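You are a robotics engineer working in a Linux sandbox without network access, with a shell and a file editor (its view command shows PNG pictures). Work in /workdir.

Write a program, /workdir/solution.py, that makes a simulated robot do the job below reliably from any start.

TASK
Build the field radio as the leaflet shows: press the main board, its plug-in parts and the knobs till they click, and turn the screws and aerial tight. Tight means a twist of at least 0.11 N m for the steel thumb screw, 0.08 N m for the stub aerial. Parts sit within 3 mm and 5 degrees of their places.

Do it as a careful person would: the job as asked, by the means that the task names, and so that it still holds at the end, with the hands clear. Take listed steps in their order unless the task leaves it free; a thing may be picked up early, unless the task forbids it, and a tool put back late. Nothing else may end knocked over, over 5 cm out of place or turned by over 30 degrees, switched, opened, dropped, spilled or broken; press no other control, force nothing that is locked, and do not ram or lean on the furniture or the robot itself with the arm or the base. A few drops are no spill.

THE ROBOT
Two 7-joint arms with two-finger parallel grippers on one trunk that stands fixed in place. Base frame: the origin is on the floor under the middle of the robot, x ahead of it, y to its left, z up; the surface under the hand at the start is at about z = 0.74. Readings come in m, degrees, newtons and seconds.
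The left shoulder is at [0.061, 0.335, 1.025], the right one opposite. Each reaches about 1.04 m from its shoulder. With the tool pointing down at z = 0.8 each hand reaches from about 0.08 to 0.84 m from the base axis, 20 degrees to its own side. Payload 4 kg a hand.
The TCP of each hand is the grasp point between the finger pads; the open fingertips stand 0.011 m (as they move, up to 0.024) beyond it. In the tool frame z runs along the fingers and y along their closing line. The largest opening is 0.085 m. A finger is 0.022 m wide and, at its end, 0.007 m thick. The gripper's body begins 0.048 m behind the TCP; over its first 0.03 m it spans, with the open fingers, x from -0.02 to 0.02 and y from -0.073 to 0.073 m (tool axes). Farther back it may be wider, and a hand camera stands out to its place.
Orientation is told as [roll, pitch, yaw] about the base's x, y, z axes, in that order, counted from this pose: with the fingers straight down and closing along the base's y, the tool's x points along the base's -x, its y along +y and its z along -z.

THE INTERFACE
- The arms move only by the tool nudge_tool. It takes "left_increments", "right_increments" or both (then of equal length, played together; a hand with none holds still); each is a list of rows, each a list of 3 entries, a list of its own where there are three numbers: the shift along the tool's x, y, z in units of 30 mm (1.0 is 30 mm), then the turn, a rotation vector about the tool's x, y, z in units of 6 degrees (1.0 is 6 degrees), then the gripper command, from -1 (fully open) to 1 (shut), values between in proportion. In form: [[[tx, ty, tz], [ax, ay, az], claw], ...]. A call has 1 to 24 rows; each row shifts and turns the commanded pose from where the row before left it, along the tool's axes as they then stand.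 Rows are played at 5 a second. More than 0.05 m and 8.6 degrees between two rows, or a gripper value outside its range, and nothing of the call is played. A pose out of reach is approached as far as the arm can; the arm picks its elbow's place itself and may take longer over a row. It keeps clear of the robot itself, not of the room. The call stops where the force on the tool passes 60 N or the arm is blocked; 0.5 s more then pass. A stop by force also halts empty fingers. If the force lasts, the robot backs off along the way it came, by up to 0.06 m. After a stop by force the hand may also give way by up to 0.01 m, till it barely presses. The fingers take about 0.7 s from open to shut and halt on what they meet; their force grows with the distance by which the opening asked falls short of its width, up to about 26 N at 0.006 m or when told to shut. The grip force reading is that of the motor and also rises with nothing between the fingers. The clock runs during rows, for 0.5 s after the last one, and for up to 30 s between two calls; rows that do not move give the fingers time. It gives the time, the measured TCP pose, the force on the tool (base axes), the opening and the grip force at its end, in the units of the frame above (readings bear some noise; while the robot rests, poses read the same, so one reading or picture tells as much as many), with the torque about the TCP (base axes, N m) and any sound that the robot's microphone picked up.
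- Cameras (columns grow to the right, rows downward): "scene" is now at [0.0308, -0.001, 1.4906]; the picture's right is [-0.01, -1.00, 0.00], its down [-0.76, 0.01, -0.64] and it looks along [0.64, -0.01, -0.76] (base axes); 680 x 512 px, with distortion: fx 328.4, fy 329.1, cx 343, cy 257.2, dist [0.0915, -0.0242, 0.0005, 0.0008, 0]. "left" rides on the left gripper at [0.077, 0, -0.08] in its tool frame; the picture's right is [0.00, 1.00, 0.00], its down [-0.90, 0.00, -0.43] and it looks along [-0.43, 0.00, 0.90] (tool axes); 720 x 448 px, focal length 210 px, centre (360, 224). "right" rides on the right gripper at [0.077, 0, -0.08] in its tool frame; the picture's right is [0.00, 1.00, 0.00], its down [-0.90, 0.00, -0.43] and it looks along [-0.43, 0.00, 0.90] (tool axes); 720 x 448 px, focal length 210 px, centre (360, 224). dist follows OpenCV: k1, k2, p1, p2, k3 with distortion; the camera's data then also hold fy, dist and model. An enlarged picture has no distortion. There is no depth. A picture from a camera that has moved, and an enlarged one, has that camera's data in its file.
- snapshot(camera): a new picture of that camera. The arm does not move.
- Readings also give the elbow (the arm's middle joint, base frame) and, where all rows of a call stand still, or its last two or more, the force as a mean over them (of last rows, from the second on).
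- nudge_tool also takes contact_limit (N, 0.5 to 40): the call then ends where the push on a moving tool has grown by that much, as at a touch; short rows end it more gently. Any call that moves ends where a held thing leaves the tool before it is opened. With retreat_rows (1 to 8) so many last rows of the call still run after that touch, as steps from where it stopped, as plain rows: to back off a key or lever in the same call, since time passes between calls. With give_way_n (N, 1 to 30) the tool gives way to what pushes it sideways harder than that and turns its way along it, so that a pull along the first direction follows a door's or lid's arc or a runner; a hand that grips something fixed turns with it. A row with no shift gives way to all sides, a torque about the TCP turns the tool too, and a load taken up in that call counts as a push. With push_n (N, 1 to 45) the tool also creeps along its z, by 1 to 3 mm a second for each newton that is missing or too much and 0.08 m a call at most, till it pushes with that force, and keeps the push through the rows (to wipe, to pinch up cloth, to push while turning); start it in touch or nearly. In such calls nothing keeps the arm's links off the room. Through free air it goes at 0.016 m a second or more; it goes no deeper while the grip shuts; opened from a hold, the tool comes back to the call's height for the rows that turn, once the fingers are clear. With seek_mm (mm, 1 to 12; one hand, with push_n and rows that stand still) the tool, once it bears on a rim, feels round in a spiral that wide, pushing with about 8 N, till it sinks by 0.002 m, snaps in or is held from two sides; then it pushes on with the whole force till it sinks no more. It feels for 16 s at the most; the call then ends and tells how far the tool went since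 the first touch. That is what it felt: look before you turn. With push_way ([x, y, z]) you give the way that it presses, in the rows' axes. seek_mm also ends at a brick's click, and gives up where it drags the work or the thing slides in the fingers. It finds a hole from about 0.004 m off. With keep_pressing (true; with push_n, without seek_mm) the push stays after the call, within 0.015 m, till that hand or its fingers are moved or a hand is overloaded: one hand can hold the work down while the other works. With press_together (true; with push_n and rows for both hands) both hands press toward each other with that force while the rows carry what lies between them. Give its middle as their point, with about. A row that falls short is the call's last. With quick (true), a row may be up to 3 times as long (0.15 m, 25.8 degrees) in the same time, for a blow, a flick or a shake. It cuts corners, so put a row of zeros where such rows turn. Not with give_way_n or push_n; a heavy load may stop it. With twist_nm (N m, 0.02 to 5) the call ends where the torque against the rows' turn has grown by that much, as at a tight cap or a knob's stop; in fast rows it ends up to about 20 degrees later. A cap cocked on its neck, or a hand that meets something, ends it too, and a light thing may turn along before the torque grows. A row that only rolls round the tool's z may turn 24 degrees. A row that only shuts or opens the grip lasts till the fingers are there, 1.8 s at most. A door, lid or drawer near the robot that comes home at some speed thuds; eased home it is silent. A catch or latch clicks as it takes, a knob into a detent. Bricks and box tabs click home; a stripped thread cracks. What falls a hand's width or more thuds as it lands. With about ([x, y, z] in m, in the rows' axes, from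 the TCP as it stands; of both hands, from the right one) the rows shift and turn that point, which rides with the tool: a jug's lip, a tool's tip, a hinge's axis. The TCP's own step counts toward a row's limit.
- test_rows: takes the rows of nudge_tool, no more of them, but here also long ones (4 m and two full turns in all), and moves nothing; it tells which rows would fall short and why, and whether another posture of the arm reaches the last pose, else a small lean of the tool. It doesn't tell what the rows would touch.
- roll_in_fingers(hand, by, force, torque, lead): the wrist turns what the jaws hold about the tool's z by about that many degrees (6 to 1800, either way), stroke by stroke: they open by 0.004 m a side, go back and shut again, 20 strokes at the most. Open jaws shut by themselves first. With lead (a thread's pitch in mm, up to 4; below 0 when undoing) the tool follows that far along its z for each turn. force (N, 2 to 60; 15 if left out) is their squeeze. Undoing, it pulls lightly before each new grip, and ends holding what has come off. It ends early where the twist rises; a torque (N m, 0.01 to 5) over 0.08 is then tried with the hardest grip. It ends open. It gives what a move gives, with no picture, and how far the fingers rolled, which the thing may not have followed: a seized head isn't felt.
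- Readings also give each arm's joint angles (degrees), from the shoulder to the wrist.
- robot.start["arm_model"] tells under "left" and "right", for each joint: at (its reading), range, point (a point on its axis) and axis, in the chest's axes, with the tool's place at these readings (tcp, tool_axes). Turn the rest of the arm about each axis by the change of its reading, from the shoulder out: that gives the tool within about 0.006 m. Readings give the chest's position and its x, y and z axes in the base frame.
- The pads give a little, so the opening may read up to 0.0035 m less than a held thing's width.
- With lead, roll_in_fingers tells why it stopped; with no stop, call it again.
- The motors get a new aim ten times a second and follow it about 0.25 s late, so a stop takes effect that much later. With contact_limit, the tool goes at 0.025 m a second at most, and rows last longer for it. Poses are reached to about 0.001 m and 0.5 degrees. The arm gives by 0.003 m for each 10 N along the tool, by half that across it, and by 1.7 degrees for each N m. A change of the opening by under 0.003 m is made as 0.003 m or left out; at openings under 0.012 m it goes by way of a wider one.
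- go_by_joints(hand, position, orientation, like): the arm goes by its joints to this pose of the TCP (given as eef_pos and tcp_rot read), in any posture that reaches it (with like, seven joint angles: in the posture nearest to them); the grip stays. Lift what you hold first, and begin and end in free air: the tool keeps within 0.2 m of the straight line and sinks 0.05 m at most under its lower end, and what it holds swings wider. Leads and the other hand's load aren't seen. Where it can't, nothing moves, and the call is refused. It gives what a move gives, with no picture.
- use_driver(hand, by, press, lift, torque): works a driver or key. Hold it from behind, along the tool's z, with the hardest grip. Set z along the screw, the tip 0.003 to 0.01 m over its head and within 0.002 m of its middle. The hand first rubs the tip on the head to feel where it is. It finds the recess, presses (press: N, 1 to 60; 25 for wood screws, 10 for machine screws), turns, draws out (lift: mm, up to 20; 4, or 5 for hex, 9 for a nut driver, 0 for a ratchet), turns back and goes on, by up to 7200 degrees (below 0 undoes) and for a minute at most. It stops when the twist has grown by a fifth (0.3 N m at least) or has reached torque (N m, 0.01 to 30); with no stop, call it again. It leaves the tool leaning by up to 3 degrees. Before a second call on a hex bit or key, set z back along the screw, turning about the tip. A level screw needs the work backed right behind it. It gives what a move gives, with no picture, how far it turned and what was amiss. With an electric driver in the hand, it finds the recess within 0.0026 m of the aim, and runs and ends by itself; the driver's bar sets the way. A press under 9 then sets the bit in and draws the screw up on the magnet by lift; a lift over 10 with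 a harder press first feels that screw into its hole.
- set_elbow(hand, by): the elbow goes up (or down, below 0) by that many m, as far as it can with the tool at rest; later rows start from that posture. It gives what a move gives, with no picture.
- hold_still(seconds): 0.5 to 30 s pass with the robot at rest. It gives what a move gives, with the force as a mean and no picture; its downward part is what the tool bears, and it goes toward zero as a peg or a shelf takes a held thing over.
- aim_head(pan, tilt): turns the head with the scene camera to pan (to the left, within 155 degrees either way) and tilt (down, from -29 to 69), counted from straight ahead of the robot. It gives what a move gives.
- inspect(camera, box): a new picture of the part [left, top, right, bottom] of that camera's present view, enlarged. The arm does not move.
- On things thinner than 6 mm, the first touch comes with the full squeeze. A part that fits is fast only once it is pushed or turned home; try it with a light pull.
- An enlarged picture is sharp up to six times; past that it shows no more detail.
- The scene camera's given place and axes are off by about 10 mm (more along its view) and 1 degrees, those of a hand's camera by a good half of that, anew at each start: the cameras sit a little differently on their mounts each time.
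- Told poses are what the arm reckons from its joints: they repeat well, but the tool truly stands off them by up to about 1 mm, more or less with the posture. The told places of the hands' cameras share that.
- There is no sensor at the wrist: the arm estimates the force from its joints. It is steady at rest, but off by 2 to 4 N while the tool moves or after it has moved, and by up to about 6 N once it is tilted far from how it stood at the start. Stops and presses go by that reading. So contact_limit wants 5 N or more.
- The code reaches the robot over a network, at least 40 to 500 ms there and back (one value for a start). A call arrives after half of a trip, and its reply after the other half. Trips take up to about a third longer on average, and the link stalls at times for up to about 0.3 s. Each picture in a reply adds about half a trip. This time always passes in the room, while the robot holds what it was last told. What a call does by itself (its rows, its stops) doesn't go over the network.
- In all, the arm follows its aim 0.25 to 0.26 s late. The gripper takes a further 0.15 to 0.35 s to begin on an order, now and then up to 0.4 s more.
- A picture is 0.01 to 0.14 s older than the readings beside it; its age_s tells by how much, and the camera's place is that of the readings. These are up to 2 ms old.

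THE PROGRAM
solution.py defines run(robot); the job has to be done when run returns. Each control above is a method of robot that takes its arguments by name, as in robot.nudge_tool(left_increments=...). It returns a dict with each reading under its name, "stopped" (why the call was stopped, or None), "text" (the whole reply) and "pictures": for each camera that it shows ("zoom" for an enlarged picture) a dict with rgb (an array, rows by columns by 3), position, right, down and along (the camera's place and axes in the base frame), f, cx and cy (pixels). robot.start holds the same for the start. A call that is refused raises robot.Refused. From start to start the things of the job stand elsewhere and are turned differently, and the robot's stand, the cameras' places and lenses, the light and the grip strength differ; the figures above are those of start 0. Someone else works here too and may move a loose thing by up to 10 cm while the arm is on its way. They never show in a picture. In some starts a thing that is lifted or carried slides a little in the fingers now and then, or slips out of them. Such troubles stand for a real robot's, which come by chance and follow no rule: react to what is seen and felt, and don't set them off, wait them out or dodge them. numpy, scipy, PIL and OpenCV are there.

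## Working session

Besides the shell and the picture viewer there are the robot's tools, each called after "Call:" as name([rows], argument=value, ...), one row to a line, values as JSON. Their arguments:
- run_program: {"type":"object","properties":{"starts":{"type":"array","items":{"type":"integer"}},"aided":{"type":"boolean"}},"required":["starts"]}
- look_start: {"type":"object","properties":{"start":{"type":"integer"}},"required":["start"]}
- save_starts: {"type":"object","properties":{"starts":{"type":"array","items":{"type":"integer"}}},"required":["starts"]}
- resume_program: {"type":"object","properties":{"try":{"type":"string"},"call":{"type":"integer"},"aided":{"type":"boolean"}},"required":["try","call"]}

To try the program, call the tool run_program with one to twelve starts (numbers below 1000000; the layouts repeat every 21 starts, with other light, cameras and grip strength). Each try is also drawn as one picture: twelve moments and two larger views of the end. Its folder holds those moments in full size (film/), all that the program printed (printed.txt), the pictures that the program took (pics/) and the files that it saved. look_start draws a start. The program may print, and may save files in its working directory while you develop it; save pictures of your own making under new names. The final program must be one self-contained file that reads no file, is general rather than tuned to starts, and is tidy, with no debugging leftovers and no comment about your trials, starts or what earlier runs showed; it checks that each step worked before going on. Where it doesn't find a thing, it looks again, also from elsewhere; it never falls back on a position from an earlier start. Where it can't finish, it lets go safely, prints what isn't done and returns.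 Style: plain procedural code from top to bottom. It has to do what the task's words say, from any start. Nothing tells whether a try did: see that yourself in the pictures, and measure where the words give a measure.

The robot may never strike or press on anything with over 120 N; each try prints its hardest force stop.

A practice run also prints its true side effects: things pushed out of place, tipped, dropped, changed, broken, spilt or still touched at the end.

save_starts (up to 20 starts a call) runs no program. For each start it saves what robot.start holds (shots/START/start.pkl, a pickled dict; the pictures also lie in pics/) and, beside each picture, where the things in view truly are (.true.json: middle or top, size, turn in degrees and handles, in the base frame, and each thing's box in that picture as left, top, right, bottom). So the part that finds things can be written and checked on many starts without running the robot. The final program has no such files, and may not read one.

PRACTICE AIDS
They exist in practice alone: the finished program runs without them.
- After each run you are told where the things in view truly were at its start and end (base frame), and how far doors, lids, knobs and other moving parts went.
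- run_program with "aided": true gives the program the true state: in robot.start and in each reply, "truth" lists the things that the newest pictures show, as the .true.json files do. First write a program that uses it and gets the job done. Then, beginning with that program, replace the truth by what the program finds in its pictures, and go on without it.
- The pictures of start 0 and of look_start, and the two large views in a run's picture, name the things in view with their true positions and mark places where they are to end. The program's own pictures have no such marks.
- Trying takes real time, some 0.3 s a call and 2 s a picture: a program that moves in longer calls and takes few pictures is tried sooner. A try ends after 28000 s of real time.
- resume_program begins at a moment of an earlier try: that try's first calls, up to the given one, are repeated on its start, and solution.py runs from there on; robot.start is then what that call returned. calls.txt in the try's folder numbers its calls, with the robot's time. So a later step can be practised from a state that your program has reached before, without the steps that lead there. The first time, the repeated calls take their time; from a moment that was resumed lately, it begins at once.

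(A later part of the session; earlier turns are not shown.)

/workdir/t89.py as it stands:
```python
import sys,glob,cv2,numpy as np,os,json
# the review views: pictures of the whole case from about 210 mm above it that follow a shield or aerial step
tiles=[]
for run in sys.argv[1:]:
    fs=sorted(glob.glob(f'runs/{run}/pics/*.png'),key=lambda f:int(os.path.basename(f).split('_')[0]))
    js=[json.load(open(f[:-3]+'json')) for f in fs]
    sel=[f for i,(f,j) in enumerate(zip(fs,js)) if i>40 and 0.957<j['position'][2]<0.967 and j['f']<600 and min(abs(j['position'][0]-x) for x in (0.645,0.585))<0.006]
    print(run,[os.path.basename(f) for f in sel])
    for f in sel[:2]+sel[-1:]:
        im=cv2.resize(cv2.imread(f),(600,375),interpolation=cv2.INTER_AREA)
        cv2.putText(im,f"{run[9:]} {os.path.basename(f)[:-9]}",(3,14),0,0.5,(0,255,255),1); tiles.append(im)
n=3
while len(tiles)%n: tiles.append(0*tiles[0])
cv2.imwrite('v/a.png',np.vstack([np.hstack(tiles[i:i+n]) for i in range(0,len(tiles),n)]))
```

View /workdir/v/a.png

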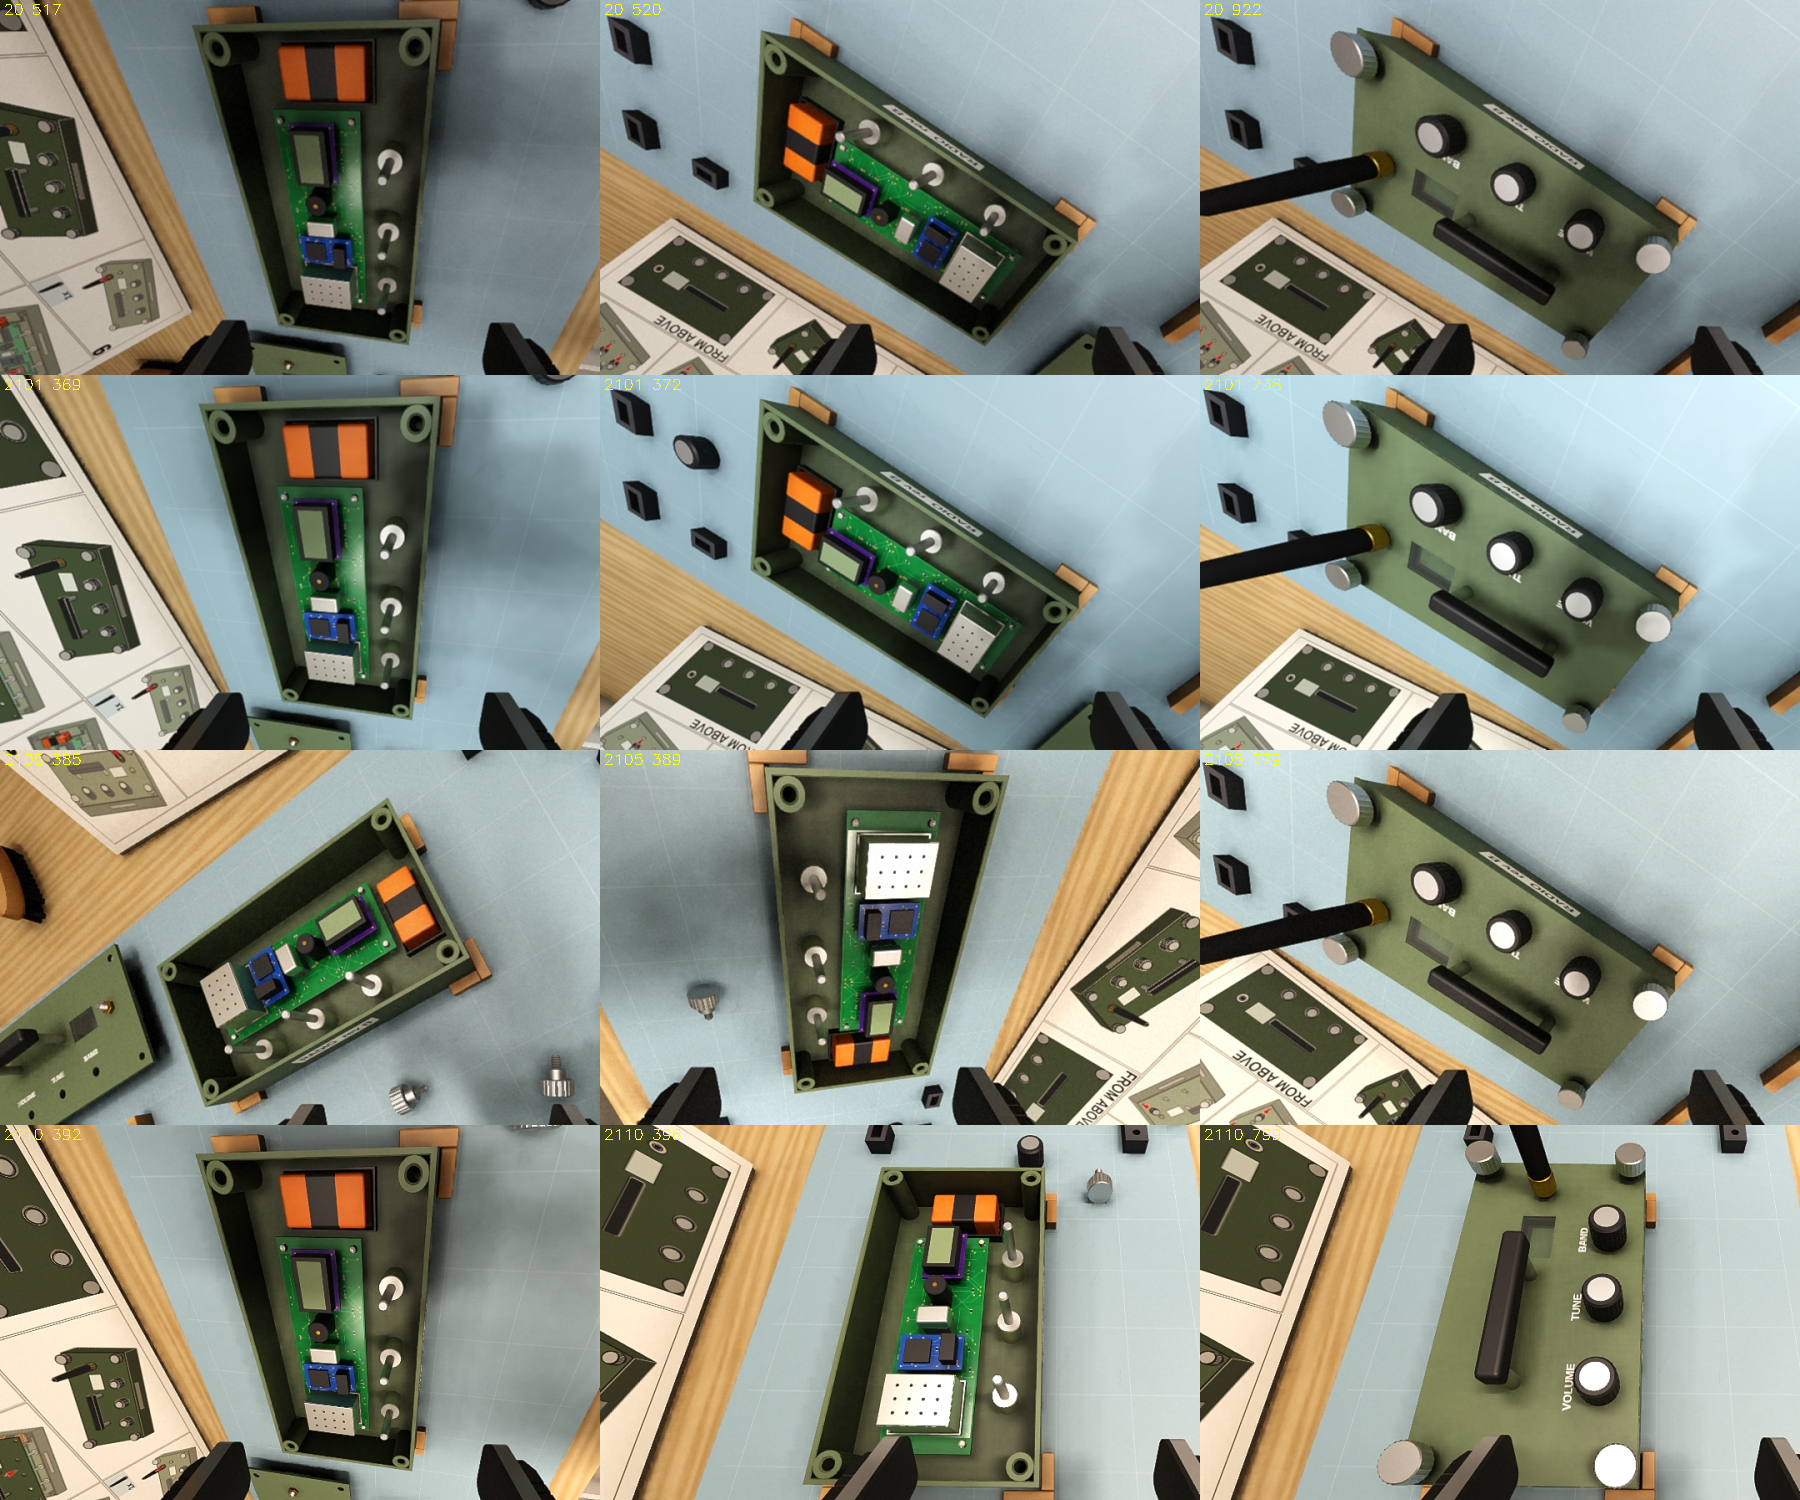

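Call:
run_program(starts=[2103,2107,2112,2114,2116,2118,2119,2123])

```text
start 2103: the program ran to its end; ended at 2189 s after 764 calls; force stops 0; side effects: none; picture: runs/027_start2103/film.png
truly, at the start (base frame, m): orange battery middle [0.536, 0.385, 0.761], turned 58.0 degrees; radio lid middle [0.77, 0.4, 0.78], turned -90.0 degrees; green main board middle [0.645, 0.395, 0.771], turned -90.0 degrees; red tuner module middle [0.63, -0.198, 0.76], turned -118.0 degrees; blue processor module middle [0.669, -0.041, 0.76], turned 78.0 degrees; purple display module middle [0.522, -0.215, 0.761], turned 15.0 degrees; silver crystal middle [0.575, -0.264, 0.758], turned -95.0 degrees; black buzzer middle [0.583, 0.122, 0.761], turned -131.0 degrees; tin shield middle [0.524, 0.057, 0.762], turned 51.0 degrees; steel thumb screw middle [0.614, -0.12, 0.762], turned 139.0 degrees; steel thumb screw middle [0.661, -0.082, 0.762], turned 35.0 degrees; steel thumb screw middle [0.801, -0.084, 0.765], turned -109.0 degrees; steel thumb screw middle [0.846, -0.236, 0.762], turned -112.0 degrees; black radio knob middle [0.533, -0.001, 0.761], turned -124.0 degrees; black radio knob middle [0.516, -0.074, 0.761], turned 148.0 degrees; black radio knob middle [0.777, -0.285, 0.761], turned 170.0 degrees
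truly, at the end (base frame, m): orange battery middle [0.706, 0.032, 0.765], turned -90.0 degrees; radio lid middle [0.705, 0.119, 0.802], turned -90.0 degrees; green main board middle [0.715, 0.131, 0.767], turned -90.0 degrees; blue processor module middle [0.715, 0.149, 0.774], turned -89.0 degrees; purple display module middle [0.715, 0.075, 0.774], turned -90.0 degrees; black buzzer middle [0.715, 0.106, 0.774], turned 179.0 degrees; tin shield middle [0.715, 0.183, 0.775], turned -90.0 degrees; steel thumb screw middle [0.655, 0.019, 0.794], turned -162.0 degrees; steel thumb screw middle [0.655, 0.219, 0.794], turned -166.0 degrees; steel thumb screw middle [0.755, 0.219, 0.794], turned -155.0 degrees; steel thumb screw middle [0.755, 0.019, 0.794], turned -178.0 degrees; black radio knob middle [0.667, 0.177, 0.802], turned -93.0 degrees; black radio knob middle [0.667, 0.127, 0.802], turned 177.0 degrees; black radio knob middle [0.667, 0.077, 0.802], turned -123.0 degrees; stub aerial middle [0.713, 0.037, 0.842], turned -58.0 degrees; teal t-shirt middle [0.629, 0.735, 0.778], its own corners (two of the hem, then the upper outer ends) [[0.638, 0.857, 0.746], [0.619, 0.709, 0.745], [0.686, 0.729, 0.745], [0.653, 0.773, 0.75]], the middle of its top edge [0.655, 0.777, 0.77], 18% lying open
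Trouble: the processor is not where it was.
The radio is built.

start 2107: the program ran to its end; ended at 2277 s after 807 calls; force stops 0; side effects: none; picture: runs/027_start2107/film.png
truly, at the start (base frame, m): orange battery middle [0.57, 0.108, 0.761], turned -87.0 degrees; radio lid middle [0.77, 0.35, 0.78], turned -90.0 degrees; green main board middle [0.645, 0.345, 0.771], turned -90.0 degrees; red tuner module middle [0.595, -0.229, 0.76], turned -157.0 degrees; blue processor module middle [0.741, -0.189, 0.763], turned 159.0 degrees; purple display module middle [0.714, -0.1, 0.761], turned -131.0 degrees; silver crystal middle [0.527, 0.01, 0.758], turned 60.0 degrees; black buzzer middle [0.801, -0.228, 0.761], turned 137.0 degrees; tin shield middle [0.812, 0.001, 0.762], turned 133.0 degrees; steel thumb screw middle [0.507, -0.01, 0.748], turned -62.0 degrees; steel thumb screw middle [0.592, -0.134, 0.762], turned 58.0 degrees; steel thumb screw middle [0.664, -0.278, 0.762], turned -107.0 degrees; steel thumb screw middle [0.726, -0.335, 0.762], turned 86.0 degrees; black radio knob middle [0.64, -0.182, 0.761], turned 71.0 degrees; black radio knob middle [0.495, -0.181, 0.751], turned -88.0 degrees; black radio knob middle [0.817, -0.355, 0.761], turned 151.0 degrees
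truly, at the end (base frame, m): orange battery middle [0.705, -0.018, 0.765], turned -90.0 degrees; radio lid middle [0.705, 0.069, 0.802], turned -90.0 degrees; green main board middle [0.715, 0.081, 0.767], turned -90.0 degrees; blue processor module middle [0.715, 0.099, 0.774], turned -90.0 degrees; purple display module middle [0.715, 0.025, 0.774], turned -90.0 degrees; silver crystal middle [0.715, 0.076, 0.773], turned 90.0 degrees; black buzzer middle [0.715, 0.056, 0.774], turned -179.0 degrees; tin shield middle [0.715, 0.133, 0.775], turned 90.0 degrees; steel thumb screw middle [0.755, -0.031, 0.794], turned -120.0 degrees; steel thumb screw middle [0.755, 0.169, 0.794], turned -102.0 degrees; steel thumb screw middle [0.655, -0.031, 0.794], turned 170.0 degrees; steel thumb screw middle [0.656, 0.169, 0.794], turned -111.0 degrees; black radio knob middle [0.667, 0.027, 0.802], turned 93.0 degrees; black radio knob middle [0.667, 0.077, 0.802], turned 92.0 degrees; black radio knob middle [0.667, 0.127, 0.802], turned -112.0 degrees; stub aerial middle [0.713, -0.013, 0.842], turned -71.0 degrees
Trouble: the fingers missed the crystal.
Trouble: the crystal is not where it was.
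The radio is built.

start 2112: the program ran to its end; ended at 2261 s after 812 calls; force stops 0; side effects: none; picture: runs/027_start2112/film.png
truly, at the start (base frame, m): orange battery middle [0.561, 0.036, 0.761], turned 105.0 degrees; radio lid middle [0.77, 0.35, 0.78], turned -90.0 degrees; green main board middle [0.645, 0.345, 0.771], turned -90.0 degrees; red tuner module middle [0.835, -0.331, 0.76], turned -116.0 degrees; blue processor module middle [0.846, -0.193, 0.76], turned -88.0 degrees; purple display module middle [0.78, -0.322, 0.761], turned -99.0 degrees; silver crystal middle [0.517, -0.345, 0.758], turned 148.0 degrees; black buzzer middle [0.652, -0.247, 0.761], turned -156.0 degrees; tin shield middle [0.516, -0.247, 0.762], turned -160.0 degrees; steel thumb screw middle [0.582, -0.073, 0.762], turned 102.0 degrees; steel thumb screw middle [0.641, -0.116, 0.762], turned -54.0 degrees; steel thumb screw middle [0.729, -0.158, 0.762], turned -100.0 degrees; steel thumb screw middle [0.722, -0.304, 0.762], turned 162.0 degrees; black radio knob middle [0.49, -0.176, 0.751], turned -86.0 degrees; black radio knob middle [0.61, -0.161, 0.761], turned -123.0 degrees; black radio knob middle [0.815, 0.019, 0.761], turned -136.0 degrees
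truly, at the end (base frame, m): orange battery middle [0.706, -0.018, 0.765], turned 90.0 degrees; radio lid middle [0.706, 0.069, 0.802], turned -90.0 degrees; blue processor module middle [0.716, 0.1, 0.774], turned -90.0 degrees; purple display module middle [0.716, 0.026, 0.774], turned -90.0 degrees; steel thumb screw middle [0.656, 0.17, 0.794], turned -124.0 degrees; steel thumb screw middle [0.756, 0.169, 0.794], turned -133.0 degrees; steel thumb screw middle [0.656, -0.03, 0.794], turned 165.0 degrees; steel thumb screw middle [0.756, -0.031, 0.794], turned -126.0 degrees; black radio knob middle [0.668, 0.128, 0.802], turned -59.0 degrees; black radio knob middle [0.668, 0.078, 0.802], turned -74.0 degrees; black radio knob middle [0.668, 0.028, 0.802], turned -159.0 degrees; stub aerial middle [0.714, -0.013, 0.842], turned -60.0 degrees; teal t-shirt middle [0.629, 0.685, 0.778], its own corners (two of the hem, then the upper outer ends) [[0.638, 0.807, 0.746], [0.619, 0.659, 0.745], [0.686, 0.679, 0.745], [0.653, 0.723, 0.75]], the middle of its top edge [0.655, 0.727, 0.77], 18% lying open; laundry basket middle [0.625, 0.69, 0.78], turned -90.0 degrees
Trouble: the fingers missed the processor.
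Trouble: the processor is not where it was.
The radio is built.

start 2114: the program ran to its end; ended at 2155 s after 826 calls; force stops 0; side effects: none; picture: runs/027_start2114/film.png
truly, at the start (base frame, m): orange battery middle [0.561, 0.39, 0.761], turned 78.0 degrees; radio lid middle [0.77, 0.4, 0.78], turned -90.0 degrees; green main board middle [0.645, 0.395, 0.771], turned -90.0 degrees; red tuner module middle [0.586, 0.201, 0.76], turned -112.0 degrees; blue processor module middle [0.82, -0.114, 0.762], turned -79.0 degrees; purple display module middle [0.747, -0.134, 0.762], turned 35.0 degrees; silver crystal middle [0.649, -0.161, 0.758], turned 147.0 degrees; black buzzer middle [0.839, -0.061, 0.761], turned 7.0 degrees; tin shield middle [0.742, -0.222, 0.762], turned 26.0 degrees; steel thumb screw middle [0.548, -0.147, 0.765], turned -169.0 degrees; steel thumb screw middle [0.566, -0.013, 0.762], turned -126.0 degrees; steel thumb screw middle [0.535, 0.159, 0.762], turned 50.0 degrees; steel thumb screw middle [0.802, -0.264, 0.762], turned -93.0 degrees; black radio knob middle [0.632, -0.112, 0.761], turned -27.0 degrees; black radio knob middle [0.601, -0.056, 0.761], turned 56.0 degrees; black radio knob middle [0.639, -0.256, 0.761], turned -74.0 degrees
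truly, at the end (base frame, m): orange battery middle [0.705, 0.033, 0.765], turned -91.0 degrees; radio lid middle [0.706, 0.119, 0.802], turned -90.0 degrees; green main board middle [0.715, 0.131, 0.767], turned -90.0 degrees; red tuner module middle [0.716, 0.184, 0.773], turned -90.0 degrees; blue processor module middle [0.715, 0.149, 0.774], turned -90.0 degrees; purple display module middle [0.715, 0.076, 0.774], turned -90.0 degrees; silver crystal middle [0.715, 0.126, 0.773], turned -91.0 degrees; black buzzer middle [0.715, 0.106, 0.774], turned -89.0 degrees; tin shield middle [0.716, 0.183, 0.775], turned 90.0 degrees; steel thumb screw middle [0.656, 0.22, 0.794], turned -31.0 degrees; steel thumb screw middle [0.755, 0.019, 0.794], turned -49.0 degrees; steel thumb screw middle [0.756, 0.219, 0.794], turned -83.0 degrees; steel thumb screw middle [0.655, 0.02, 0.794], turned -44.0 degrees; black radio knob middle [0.667, 0.078, 0.802], turned -10.0 degrees; black radio knob middle [0.667, 0.178, 0.802], turned 57.0 degrees; black radio knob middle [0.667, 0.128, 0.802], turned 59.0 degrees
Trouble: the shield is not where it was.
The radio is built.

start 2116: the program ran to its end; ended at 2200 s after 790 calls; force stops 0; side effects: none; picture: runs/027_start2116/film.png
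truly, at the start (base frame, m): orange battery middle [0.561, 0.039, 0.761], turned 87.0 degrees; radio lid middle [0.77, 0.4, 0.78], turned -90.0 degrees; green main board middle [0.645, 0.395, 0.771], turned -90.0 degrees; red tuner module middle [0.799, 0.046, 0.76], turned -168.0 degrees; blue processor module middle [0.842, -0.155, 0.76], turned -31.0 degrees; purple display module middle [0.699, -0.188, 0.761], turned 100.0 degrees; silver crystal middle [0.603, 0.158, 0.758], turned 54.0 degrees; black buzzer middle [0.667, -0.082, 0.761], turned -47.0 degrees; tin shield middle [0.783, -0.289, 0.762], turned -159.0 degrees; steel thumb screw middle [0.521, -0.104, 0.762], turned -150.0 degrees; steel thumb screw middle [0.573, -0.026, 0.762], turned -72.0 degrees; steel thumb screw middle [0.567, 0.113, 0.762], turned 31.0 degrees; steel thumb screw middle [0.633, -0.223, 0.762], turned 31.0 degrees; black radio knob middle [0.649, -0.02, 0.761], turned -92.0 degrees; black radio knob middle [0.503, -0.035, 0.751], turned -88.0 degrees; black radio knob middle [0.732, -0.046, 0.761], turned 51.0 degrees
truly, at the end (base frame, m): orange battery middle [0.706, 0.032, 0.765], turned 90.0 degrees; radio lid middle [0.706, 0.119, 0.802], turned -90.0 degrees; green main board middle [0.716, 0.131, 0.767], turned -90.0 degrees; red tuner module middle [0.716, 0.183, 0.773], turned -91.0 degrees; blue processor module middle [0.716, 0.149, 0.774], turned -90.0 degrees; purple display module middle [0.716, 0.075, 0.774], turned -90.0 degrees; silver crystal middle [0.716, 0.126, 0.773], turned -90.0 degrees; black buzzer middle [0.716, 0.106, 0.774], turned -90.0 degrees; steel thumb screw middle [0.756, 0.219, 0.794], turned -139.0 degrees; steel thumb screw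 middle [0.656, 0.219, 0.794], turned -109.0 degrees; steel thumb screw middle [0.756, 0.019, 0.794], turned -52.0 degrees; steel thumb screw middle [0.656, 0.019, 0.794], turned 127.0 degrees; black radio knob middle [0.668, 0.177, 0.802], turned -27.0 degrees; black radio knob middle [0.668, 0.127, 0.802], turned 39.0 degrees; black radio knob middle [0.668, 0.077, 0.802], turned 73.0 degrees; stub aerial middle [0.714, 0.037, 0.842], turned -90.0 degrees
The radio is built.

start 2118: the program ran to its end; ended at 3760 s after 2069 calls; force stops 0; side effects: none; picture: runs/027_start2118/film.png
truly, at the start (base frame, m): orange battery middle [0.517, 0.437, 0.761], turned -136.0 degrees; radio lid middle [0.77, 0.5, 0.78], turned -90.0 degrees; green main board middle [0.645, 0.495, 0.771], turned -90.0 degrees; red tuner module middle [0.757, -0.205, 0.76], turned 143.0 degrees; blue processor module middle [0.824, 0.247, 0.76], turned -13.0 degrees; purple display module middle [0.841, -0.171, 0.761], turned 40.0 degrees; silver crystal middle [0.539, 0.157, 0.758], turned -49.0 degrees; black buzzer middle [0.549, 0.115, 0.761], turned -75.0 degrees; tin shield middle [0.629, -0.094, 0.762], turned 68.0 degrees; steel thumb screw middle [0.651, 0.027, 0.762], turned 127.0 degrees; steel thumb screw middle [0.581, 0.061, 0.762], turned 24.0 degrees; steel thumb screw middle [0.561, 0.212, 0.762], turned -29.0 degrees; steel thumb screw middle [0.493, -0.077, 0.752], turned -164.0 degrees; black radio knob middle [0.484, 0.039, 0.749], turned 172.0 degrees; black radio knob middle [0.604, -0.038, 0.761], turned 47.0 degrees; black radio knob middle [0.745, -0.089, 0.761], turned 117.0 degrees
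truly, at the end (base frame, m): radio lid middle [0.704, 0.219, 0.802], turned -90.0 degrees; blue processor module middle [0.715, 0.249, 0.774], turned -90.0 degrees; purple display module middle [0.715, 0.175, 0.774], turned -90.0 degrees; silver crystal middle [0.715, 0.226, 0.773], turned 90.0 degrees; black buzzer middle [0.715, 0.206, 0.774], turned -178.0 degrees; tin shield middle [0.715, 0.283, 0.775], turned 90.0 degrees; steel thumb screw middle [0.655, 0.119, 0.794], turned 57.0 degrees; steel thumb screw middle [0.655, 0.319, 0.794], turned -114.0 degrees; steel thumb screw middle [0.755, 0.319, 0.794], turned -90.0 degrees; steel thumb screw middle [0.75, 0.12, 0.803], turned -103.0 degrees; black radio knob middle [0.484, 0.039, 0.749], turned 172.0 degrees; black radio knob middle [0.604, -0.038, 0.761], turned 47.0 degrees; black radio knob middle [0.745, -0.089, 0.761], turned 117.0 degrees; stub aerial middle [0.68, -0.16, 0.799], turned -90.0 degrees
Trouble: the board slipped out of the fingers.
Trouble: the screw slipped out of the fingers.
Trouble: the screw did not go in.
Trouble: the screw is not in its place.
Trouble: the fingers missed the screw.
Trouble: the screw is not to be seen.
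Trouble: the screw is not where it was.
Trouble: the screw is not to be seen.
Trouble: the screw is not where it was.
Trouble: the screw is not to be seen.
Trouble: the screw is not where it was.
Trouble: the screw is not to be seen.
Trouble: the screw is not where it was.
Trouble: the screw is not to be seen.
Trouble: the screw is not where it was.
Trouble: the screw is not to be seen.
Trouble: the screw is not where it was.
Trouble: the screw is not to be seen.
Trouble: the screw is not where it was.
Trouble: the screw is not to be seen.
Trouble: the screw is not where it was.
Trouble: the screw is not to be seen.
Trouble: the screw is not where it was.
Trouble: the screw is not to be seen.
Trouble: the screw is not where it was.
Trouble: the screw is not to be seen.
Trouble: the screw is not where it was.
Trouble: the screw is not to be seen.
Trouble: the screw is not where it was.
Trouble: the screw is not to be seen.
Trouble: the screw is not where it was.
Trouble: the screw is not to be seen.
Trouble: the screw is not where it was.
Trouble: the screw is not to be seen.
Trouble: the screw is not where it was.
Trouble: the screw is not to be seen.
Trouble: the screw is not where it was.
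Trouble: the screw is not to be seen.
Not done: screw, knob, aerial.

start 2119: the program ran to its end; ended at 2279 s after 874 calls; force stops 0; side effects: none; picture: runs/027_start2119/film.png
truly, at the start (base frame, m): orange battery middle [0.575, 0.353, 0.761], turned 89.0 degrees; radio lid middle [0.77, 0.4, 0.78], turned -90.0 degrees; green main board middle [0.645, 0.395, 0.771], turned -90.0 degrees; red tuner module middle [0.777, -0.284, 0.76], turned -146.0 degrees; blue processor module middle [0.848, -0.265, 0.76], turned -40.0 degrees; purple display module middle [0.607, -0.297, 0.761], turned -85.0 degrees; silver crystal middle [0.854, -0.127, 0.758], turned -29.0 degrees; black buzzer middle [0.523, -0.257, 0.761], turned -116.0 degrees; tin shield middle [0.559, 0.22, 0.762], turned -161.0 degrees; steel thumb screw middle [0.518, -0.135, 0.762], turned -146.0 degrees; steel thumb screw middle [0.638, -0.018, 0.762], turned -57.0 degrees; steel thumb screw middle [0.703, -0.374, 0.75], turned -65.0 degrees; steel thumb screw middle [0.549, 0.062, 0.762], turned 17.0 degrees; black radio knob middle [0.621, -0.06, 0.761], turned -93.0 degrees; black radio knob middle [0.61, -0.139, 0.761], turned 11.0 degrees; black radio knob middle [0.834, 0.049, 0.761], turned -93.0 degrees
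truly, at the end (base frame, m): orange battery middle [0.706, 0.032, 0.765], turned -90.0 degrees; radio lid middle [0.706, 0.119, 0.802], turned -90.0 degrees; green main board middle [0.715, 0.132, 0.767], turned -90.0 degrees; purple display module middle [0.716, 0.076, 0.774], turned -89.0 degrees; silver crystal middle [0.715, 0.127, 0.773], turned 90.0 degrees; tin shield middle [0.715, 0.184, 0.775], turned 91.0 degrees; steel thumb screw middle [0.755, 0.22, 0.794], turned -133.0 degrees; steel thumb screw middle [0.655, 0.219, 0.794], turned -103.0 degrees; steel thumb screw middle [0.756, 0.02, 0.794], turned -58.0 degrees; steel thumb screw middle [0.656, 0.019, 0.794], turned 170.0 degrees; black radio knob middle [0.668, 0.077, 0.802], turned -92.0 degrees; black radio knob middle [0.667, 0.127, 0.802], turned 16.0 degrees; black radio knob middle [0.667, 0.177, 0.802], turned -87.0 degrees; stub aerial middle [0.714, 0.037, 0.842], turned -83.0 degrees; teal t-shirt middle [0.629, 0.735, 0.778], its own corners (two of the hem, then the upper outer ends) [[0.638, 0.857, 0.746], [0.619, 0.709, 0.745], [0.686, 0.729, 0.745], [0.653, 0.773, 0.75]], the middle of its top edge [0.655, 0.777, 0.77], 18% lying open; laundry basket middle [0.625, 0.74, 0.78], turned -90.0 degrees
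Trouble: the display slipped out of the fingers.
Trouble: the fingers missed the battery.
The radio is built.

start 2123: the program ran to its end; ended at 2318 s after 866 calls; force stops 0; side effects: none; picture: runs/027_start2123/film.png
truly, at the start (base frame, m): orange battery middle [0.596, 0.136, 0.761], turned -23.0 degrees; radio lid middle [0.77, 0.4, 0.78], turned -90.0 degrees; green main board middle [0.645, 0.395, 0.771], turned -90.0 degrees; red tuner module middle [0.896, -0.112, 0.748], turned 11.0 degrees; blue processor module middle [0.616, -0.291, 0.76], turned 58.0 degrees; purple display module middle [0.755, -0.195, 0.761], turned 168.0 degrees; silver crystal middle [0.724, -0.268, 0.758], turned -126.0 degrees; black buzzer middle [0.613, -0.238, 0.761], turned 87.0 degrees; tin shield middle [0.622, -0.164, 0.762], turned -163.0 degrees; steel thumb screw middle [0.57, -0.009, 0.762], turned -126.0 degrees; steel thumb screw middle [0.54, -0.149, 0.762], turned 4.0 degrees; steel thumb screw middle [0.615, 0.081, 0.762], turned -27.0 degrees; steel thumb screw middle [0.768, -0.019, 0.762], turned -105.0 degrees; black radio knob middle [0.653, -0.043, 0.761], turned 141.0 degrees; black radio knob middle [0.531, -0.069, 0.761], turned 177.0 degrees; black radio knob middle [0.488, 0.029, 0.751], turned -89.0 degrees
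truly, at the end (base frame, m): orange battery middle [0.705, 0.032, 0.765], turned -90.0 degrees; radio lid middle [0.706, 0.119, 0.802], turned -90.0 degrees; green main board middle [0.715, 0.131, 0.767], turned -90.0 degrees; purple display module middle [0.715, 0.075, 0.774], turned -89.0 degrees; tin shield middle [0.715, 0.183, 0.775], turned 90.0 degrees; steel thumb screw middle [0.755, 0.019, 0.794], turned -15.0 degrees; steel thumb screw middle [0.655, 0.019, 0.794], turned -50.0 degrees; steel thumb screw middle [0.655, 0.219, 0.794], turned 42.0 degrees; steel thumb screw middle [0.755, 0.219, 0.794], turned -37.0 degrees; black radio knob middle [0.667, 0.077, 0.802], turned 179.0 degrees; black radio knob middle [0.667, 0.177, 0.802], turned -166.0 degrees; black radio knob middle [0.667, 0.127, 0.802], turned 102.0 degrees; stub aerial middle [0.713, 0.037, 0.842], turned -89.0 degrees; teal t-shirt middle [0.629, 0.736, 0.778], its own corners (two of the hem, then the upper outer ends) [[0.637, 0.857, 0.746], [0.618, 0.709, 0.745], [0.686, 0.73, 0.745], [0.653, 0.773, 0.75]], the middle of its top edge [0.655, 0.778, 0.77], 18% lying open; laundry basket middle [0.625, 0.74, 0.78], turned -90.0 degrees
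Trouble: the knob is not where it was.
The radio is built.
```

```bash
cd /workdir && python t89.py 027_start2103 027_start2107 027_start2112 027_start2114 && cp v/a.png v/b.png && python t89.py 027_start2116 027_start2119 027_start2123 027_start2118; grep -n roll_in runs/027_start2118/calls.txt; ls runs/027_start2118/pics/*.png | wc -l
```

```text
027_start2103 ['420_zoom.png', '423_zoom.png', '823_zoom.png', '826_zoom.png']
027_start2107 ['420_zoom.png', '423_zoom.png', '863_zoom.png', '866_zoom.png']
027_start2112 ['446_zoom.png', '450_zoom.png', '868_zoom.png', '871_zoom.png']
027_start2114 ['479_zoom.png', '483_zoom.png', '883_zoom.png', '886_zoom.png']
027_start2116 ['435_zoom.png', '438_zoom.png', '839_zoom.png', '842_zoom.png']
027_start2119 ['502_zoom.png', '505_zoom.png', '933_zoom.png', '936_zoom.png']
027_start2123 ['457_zoom.png', '460_zoom.png', '915_zoom.png', '918_zoom.png']
027_start2118 ['424_zoom.png', '428_zoom.png']
456:456 886.5 s roll_in_fingers
458:458 933.2 s roll_in_fingers
460:460 979.4 s roll_in_fingers
462:462 1039.4 s roll_in_fingers
514:514 1187.8 s roll_in_fingers
516:516 1234.8 s roll_in_fingers
518:518 1281.5 s roll_in_fingers
520:520 1324.6 s roll_in_fingers
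589:589 1489.3 s roll_in_fingers
591:591 1535.5 s roll_in_fingers
593:593 1582.2 s roll_in_fingers
595:595 1635.9 s roll_in_fingers
726:726 1923.9 s roll_in_fingers
728:728 1973.4 s roll_in_fingers
818
```

View /workdir/v/b.png

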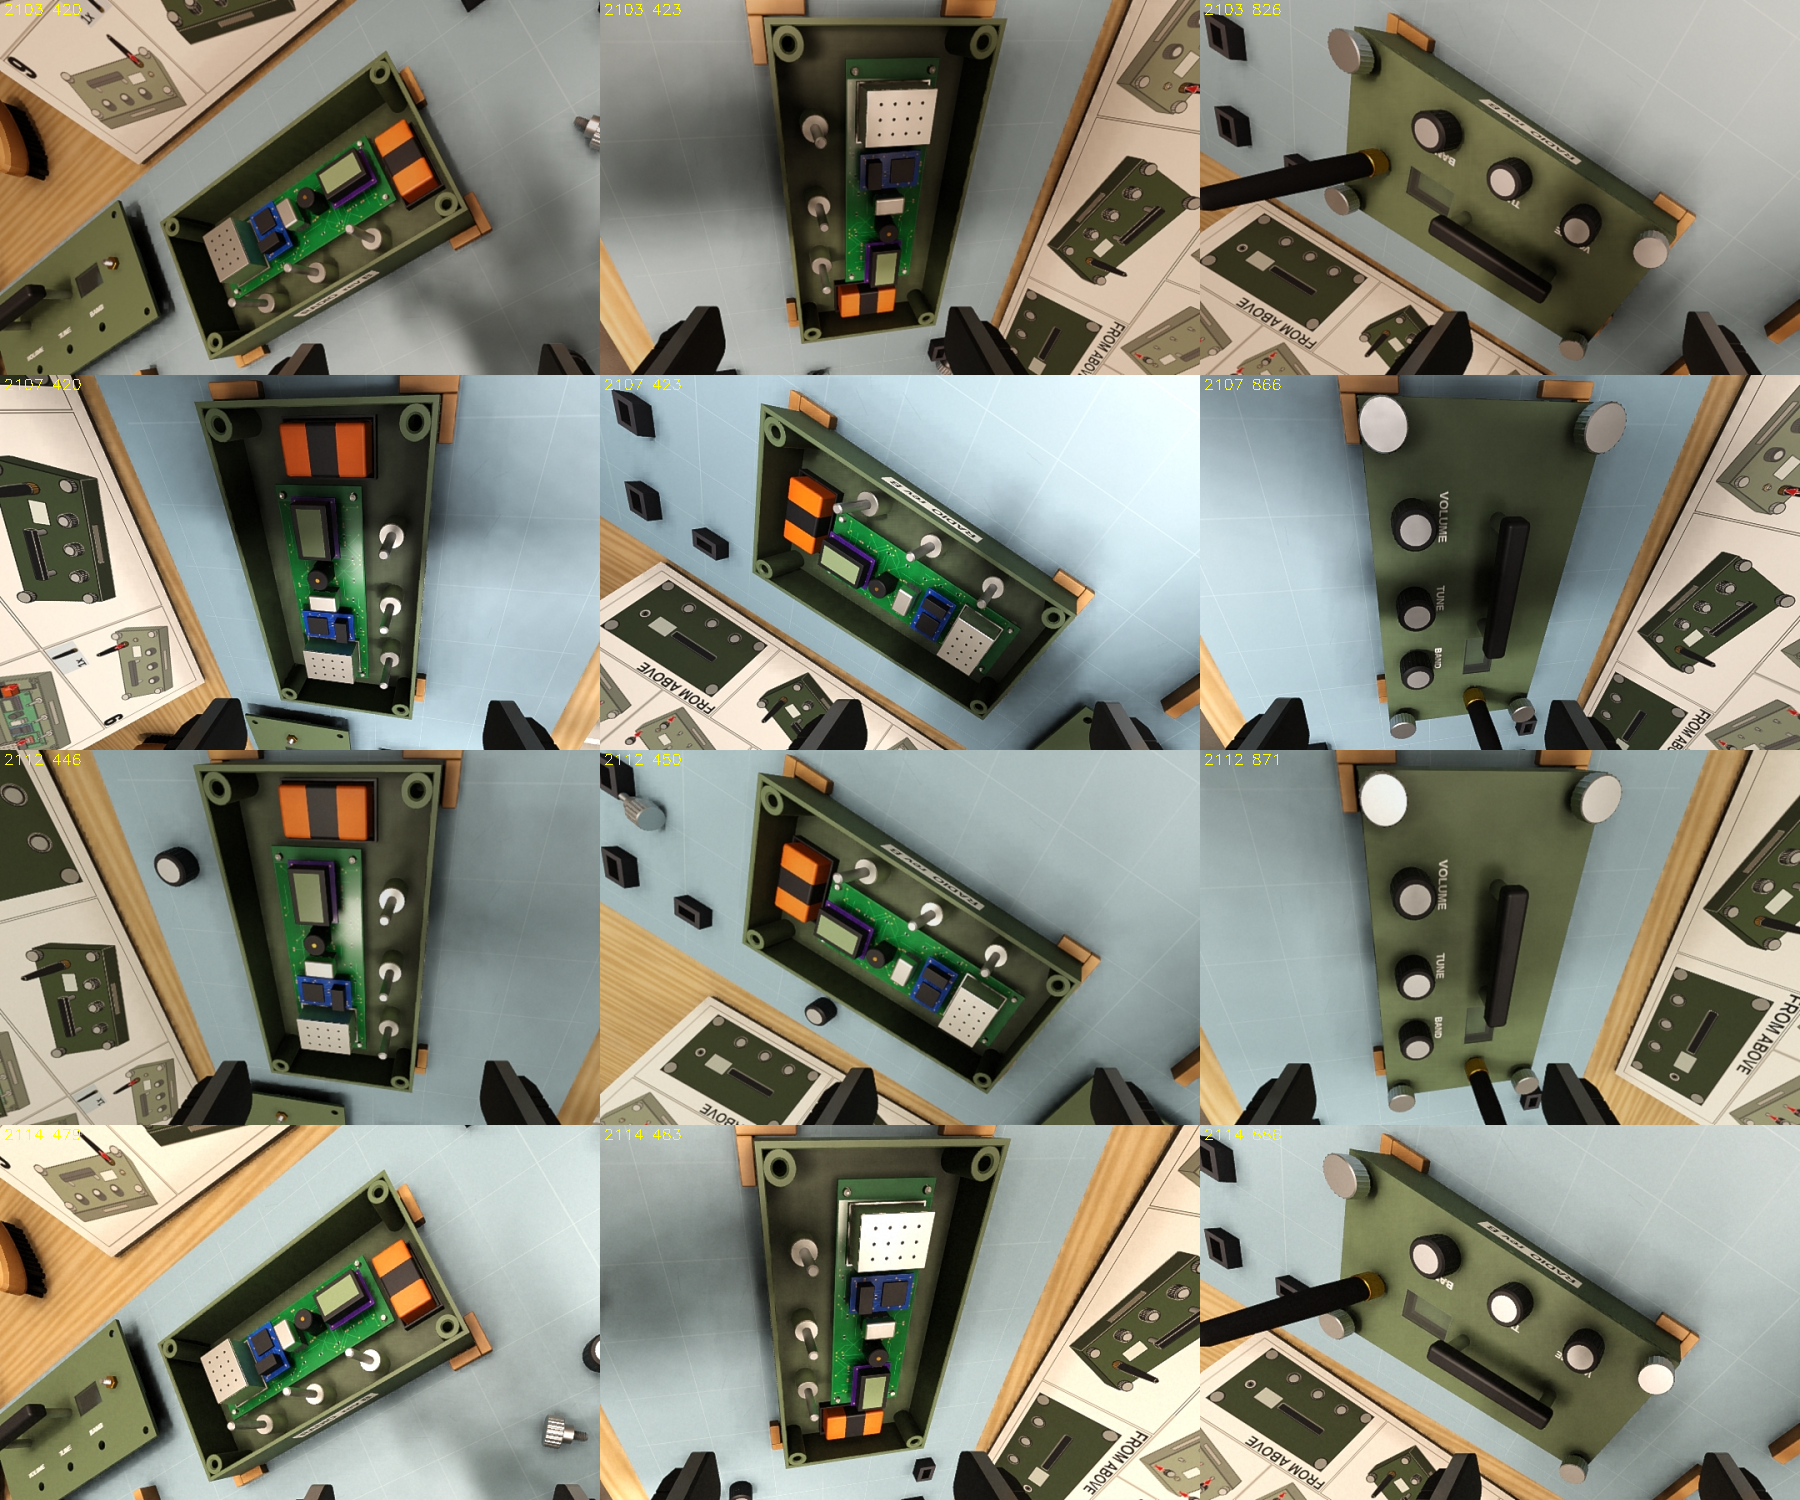

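View /workdir/v/a.png

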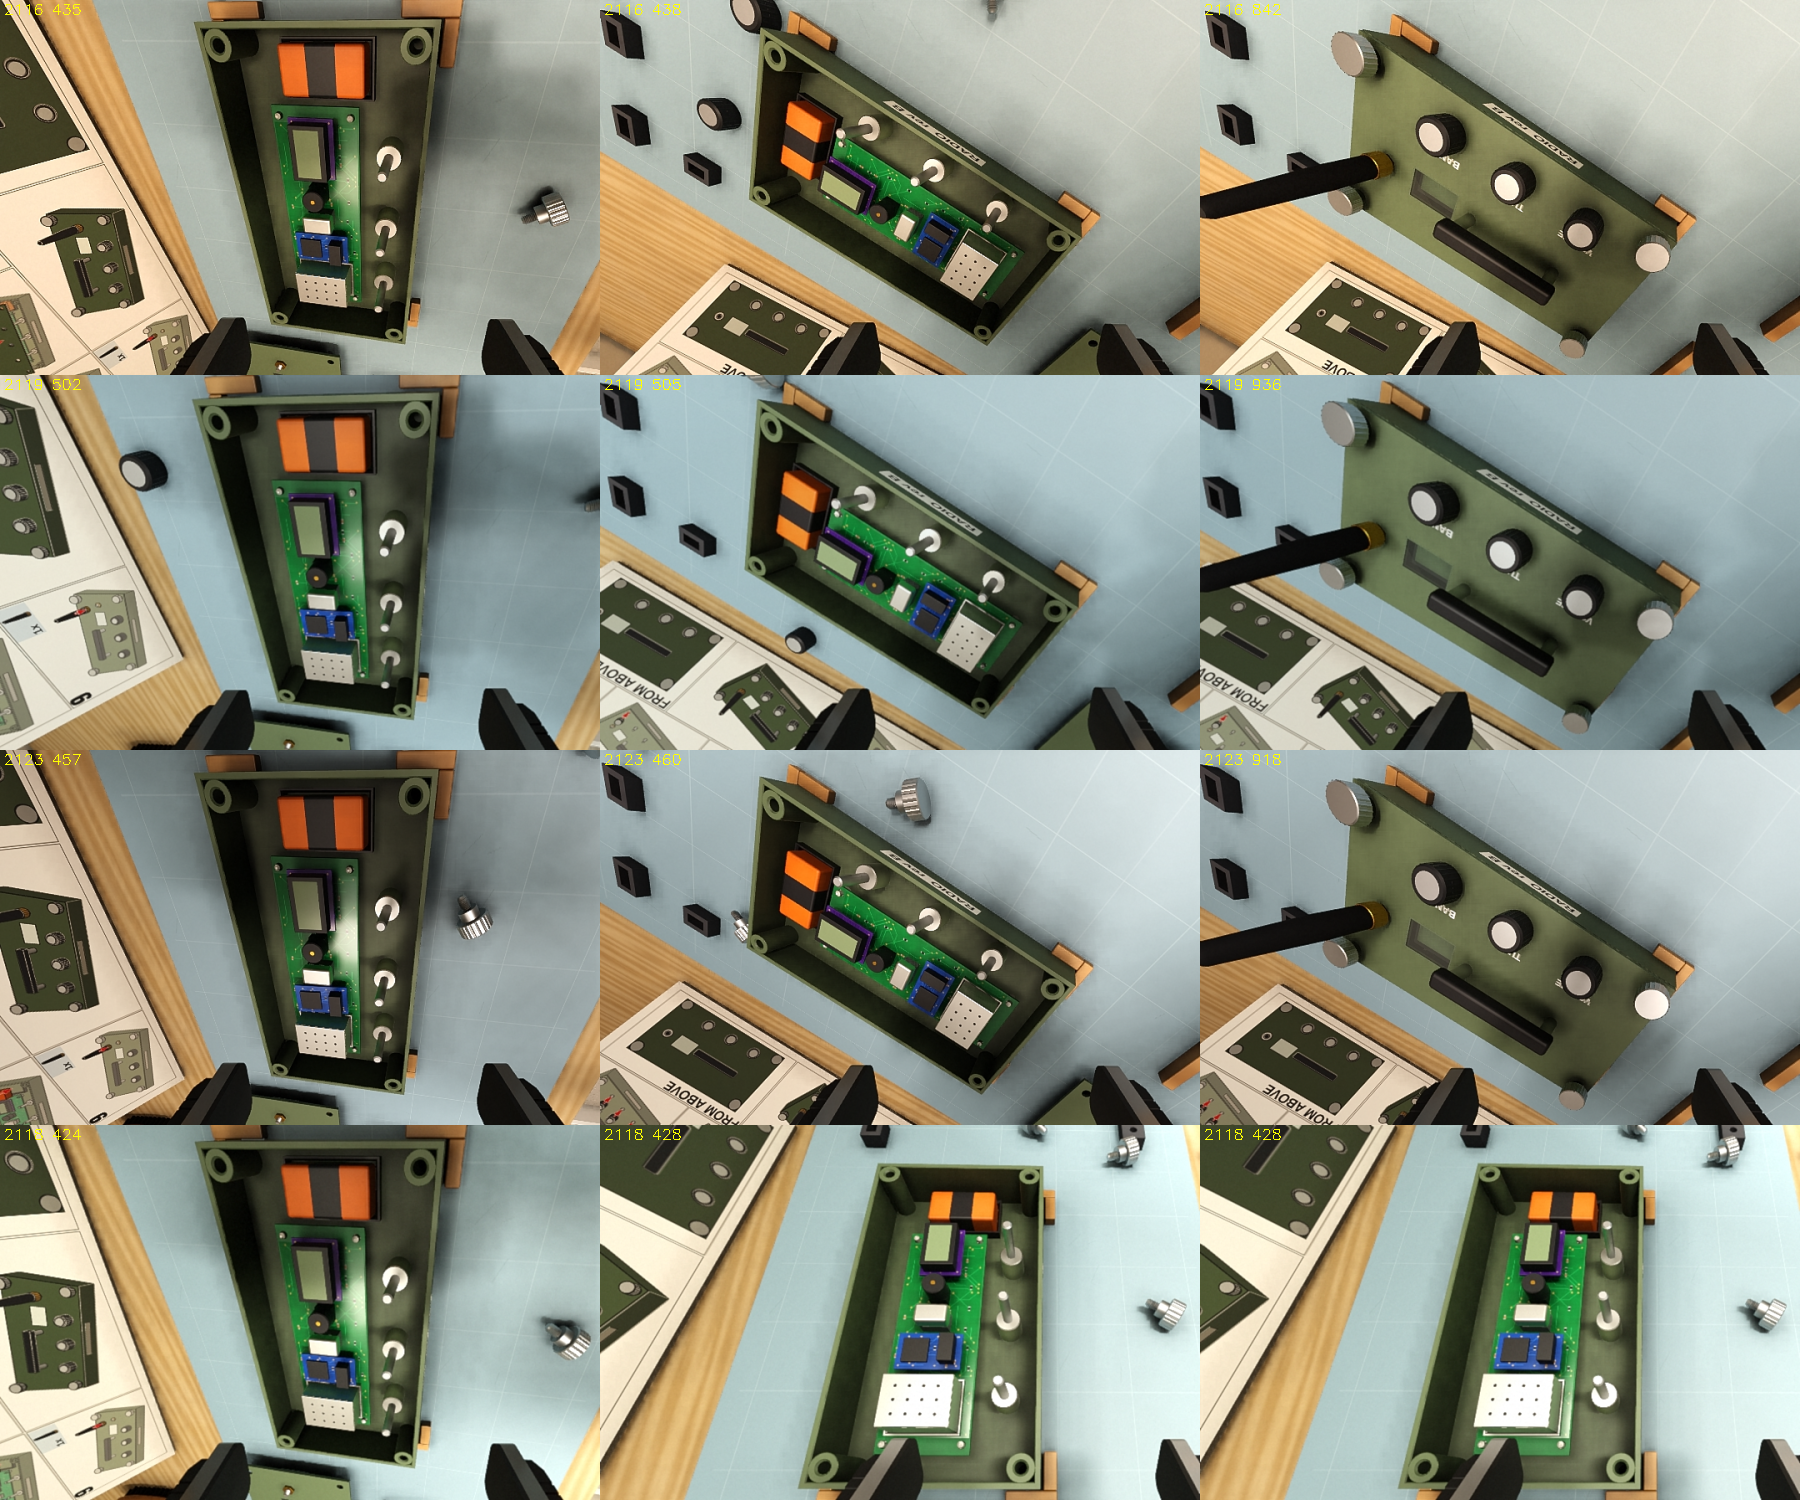

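```bash
cd /workdir && ls runs/027_start2118/pics/*.png | sed 's/.*\///' | sort -n | awk -F_ '{print NR-1, $1}' | awk '$2>655 && $2<900' | tr '\n' ';'; sed -n 640,770p runs/027_start2118/calls.txt | awk '{printf "%s %s %s; ", $1,$2,substr($4,1,4)}'
```

```text
179 659;180 661;181 667;182 669;183 672;184 674;185 677;186 679;187 687;188 692;189 693;190 696;191 697;192 700;193 701;194 704;195 705;196 708;197 710;198 714;199 716;200 722;201 725;202 726;203 728;204 729;205 735;206 736;207 738;208 739;209 745;210 746;211 748;212 749;213 755;214 756;215 758;216 759;217 765;218 767;219 773;220 776;221 777;222 779;223 780;224 791;225 793;226 796;227 798;228 801;229 803;230 808;231 810;232 820;233 821;234 824;235 825;236 828;237 829;238 832;239 833;240 839;241 840;242 845;243 846;244 849;245 850;246 853;247 854;248 857;249 858;250 861;251 862;252 865;253 866;254 869;255 870;256 873;257 874;258 879;259 880;260 883;261 884;262 888;263 889;264 892;265 893;266 898;640 1749.9 insp; 641 1750.4 test; 642 1752.4 nudg; 643 1752.7 insp; 644 1753.2 insp; 645 1753.7 test; 646 1755.3 nudg; 647 1755.7 insp; 648 1756.2 insp; 649 1758.8 test; 650 1762.0 nudg; 651 1762.3 insp; 652 1763.8 nudg; 653 1764.1 insp; 654 1769.0 test; 655 1772.2 nudg; 656 1773.9 set_; 657 1774.2 insp; 658 1775.7 nudg; 659 1776.0 insp; 660 1782.7 nudg; 661 1784.3 nudg; 662 1785.7 nudg; 663 1787.3 nudg; 664 1788.8 nudg; 665 1789.2 insp; 666 1789.9 test; 667 1793.7 nudg; 668 1794.0 insp; 669 1794.8 insp; 670 1797.1 nudg; 671 1797.4 insp; 672 1798.2 insp; 673 1801.8 nudg; 674 1804.2 nudg; 675 1806.0 nudg; 676 1806.4 test; 677 1808.0 nudg; 678 1808.3 insp; 679 1809.0 insp; 680 1811.2 nudg; 681 1811.5 insp; 682 1812.3 insp; 683 1817.4 nudg; 684 1819.8 nudg; 685 1821.8 nudg; 686 1823.3 nudg; 687 1823.6 insp; 688 1824.3 insp; 689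 1827.4 nudg; 690 1827.7 insp; 691 1828.4 insp; 692 1832.3 nudg; 693 1834.7 nudg; 694 1836.4 nudg; 695 1836.8 test; 696 1838.7 nudg; 697 1839.0 insp; 698 1839.7 insp; 699 1841.2 nudg; 700 1841.5 insp; 701 1842.2 insp; 702 1844.5 nudg; 703 1846.0 nudg; 704 1847.6 nudg; 705 1848.1 test; 706 1849.8 nudg; 707 1850.1 insp; 708 1851.6 nudg; 709 1851.9 insp; 710 1856.7 nudg; 711 1858.3 nudg; 712 1859.8 nudg; 713 1861.2 nudg; 714 1862.7 nudg; 715 1863.0 insp; 716 1863.7 test; 717 1865.6 nudg; 718 1865.9 insp; 719 1866.6 insp; 720 1869.1 nudg; 721 1869.4 insp; 722 1870.1 insp; 723 1874.8 nudg; 724 1876.2 nudg; 725 1878.6 nudg; 726 1923.9 roll; 727 1925.4 nudg; 728 1973.4 roll; 729 1975.0 nudg; 730 1976.8 nudg; 731 1978.8 nudg; 732 1979.1 insp; 733 1980.5 nudg; 734 1980.8 insp; 735 1989.1 test; 736 1994.1 nudg; 737 1994.5 insp; 738 1995.8 nudg; 739 1996.2 insp; 740 2003.4 test; 741 2008.3 nudg; 742 2008.7 insp; 743 2010.3 nudg; 744 2010.6 insp; 745 2020.6 test; 746 2024.4 nudg; 747 2026.4 set_; 748 2026.8 insp; 749 2028.6 nudg; 750 2028.9 insp; 751 2036.3 test; 752 2038.4 nudg; 753 2040.1 nudg; 754 2041.5 nudg; 755 2042.6 nudg; 756 2044.2 nudg; 757 2044.6 test; 758 2050.2 nudg; 759 2052.2 nudg; 760 2052.6 insp; 761 2053.0 insp; 762 2053.5 test; 763 2055.9 nudg; 764 2056.2 insp; 765 2056.7 insp; 766 2057.2 test; 767 2059.3 nudg; 768 2059.6 insp; 769 2060.1 insp; 770 2060.7 test; 
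```

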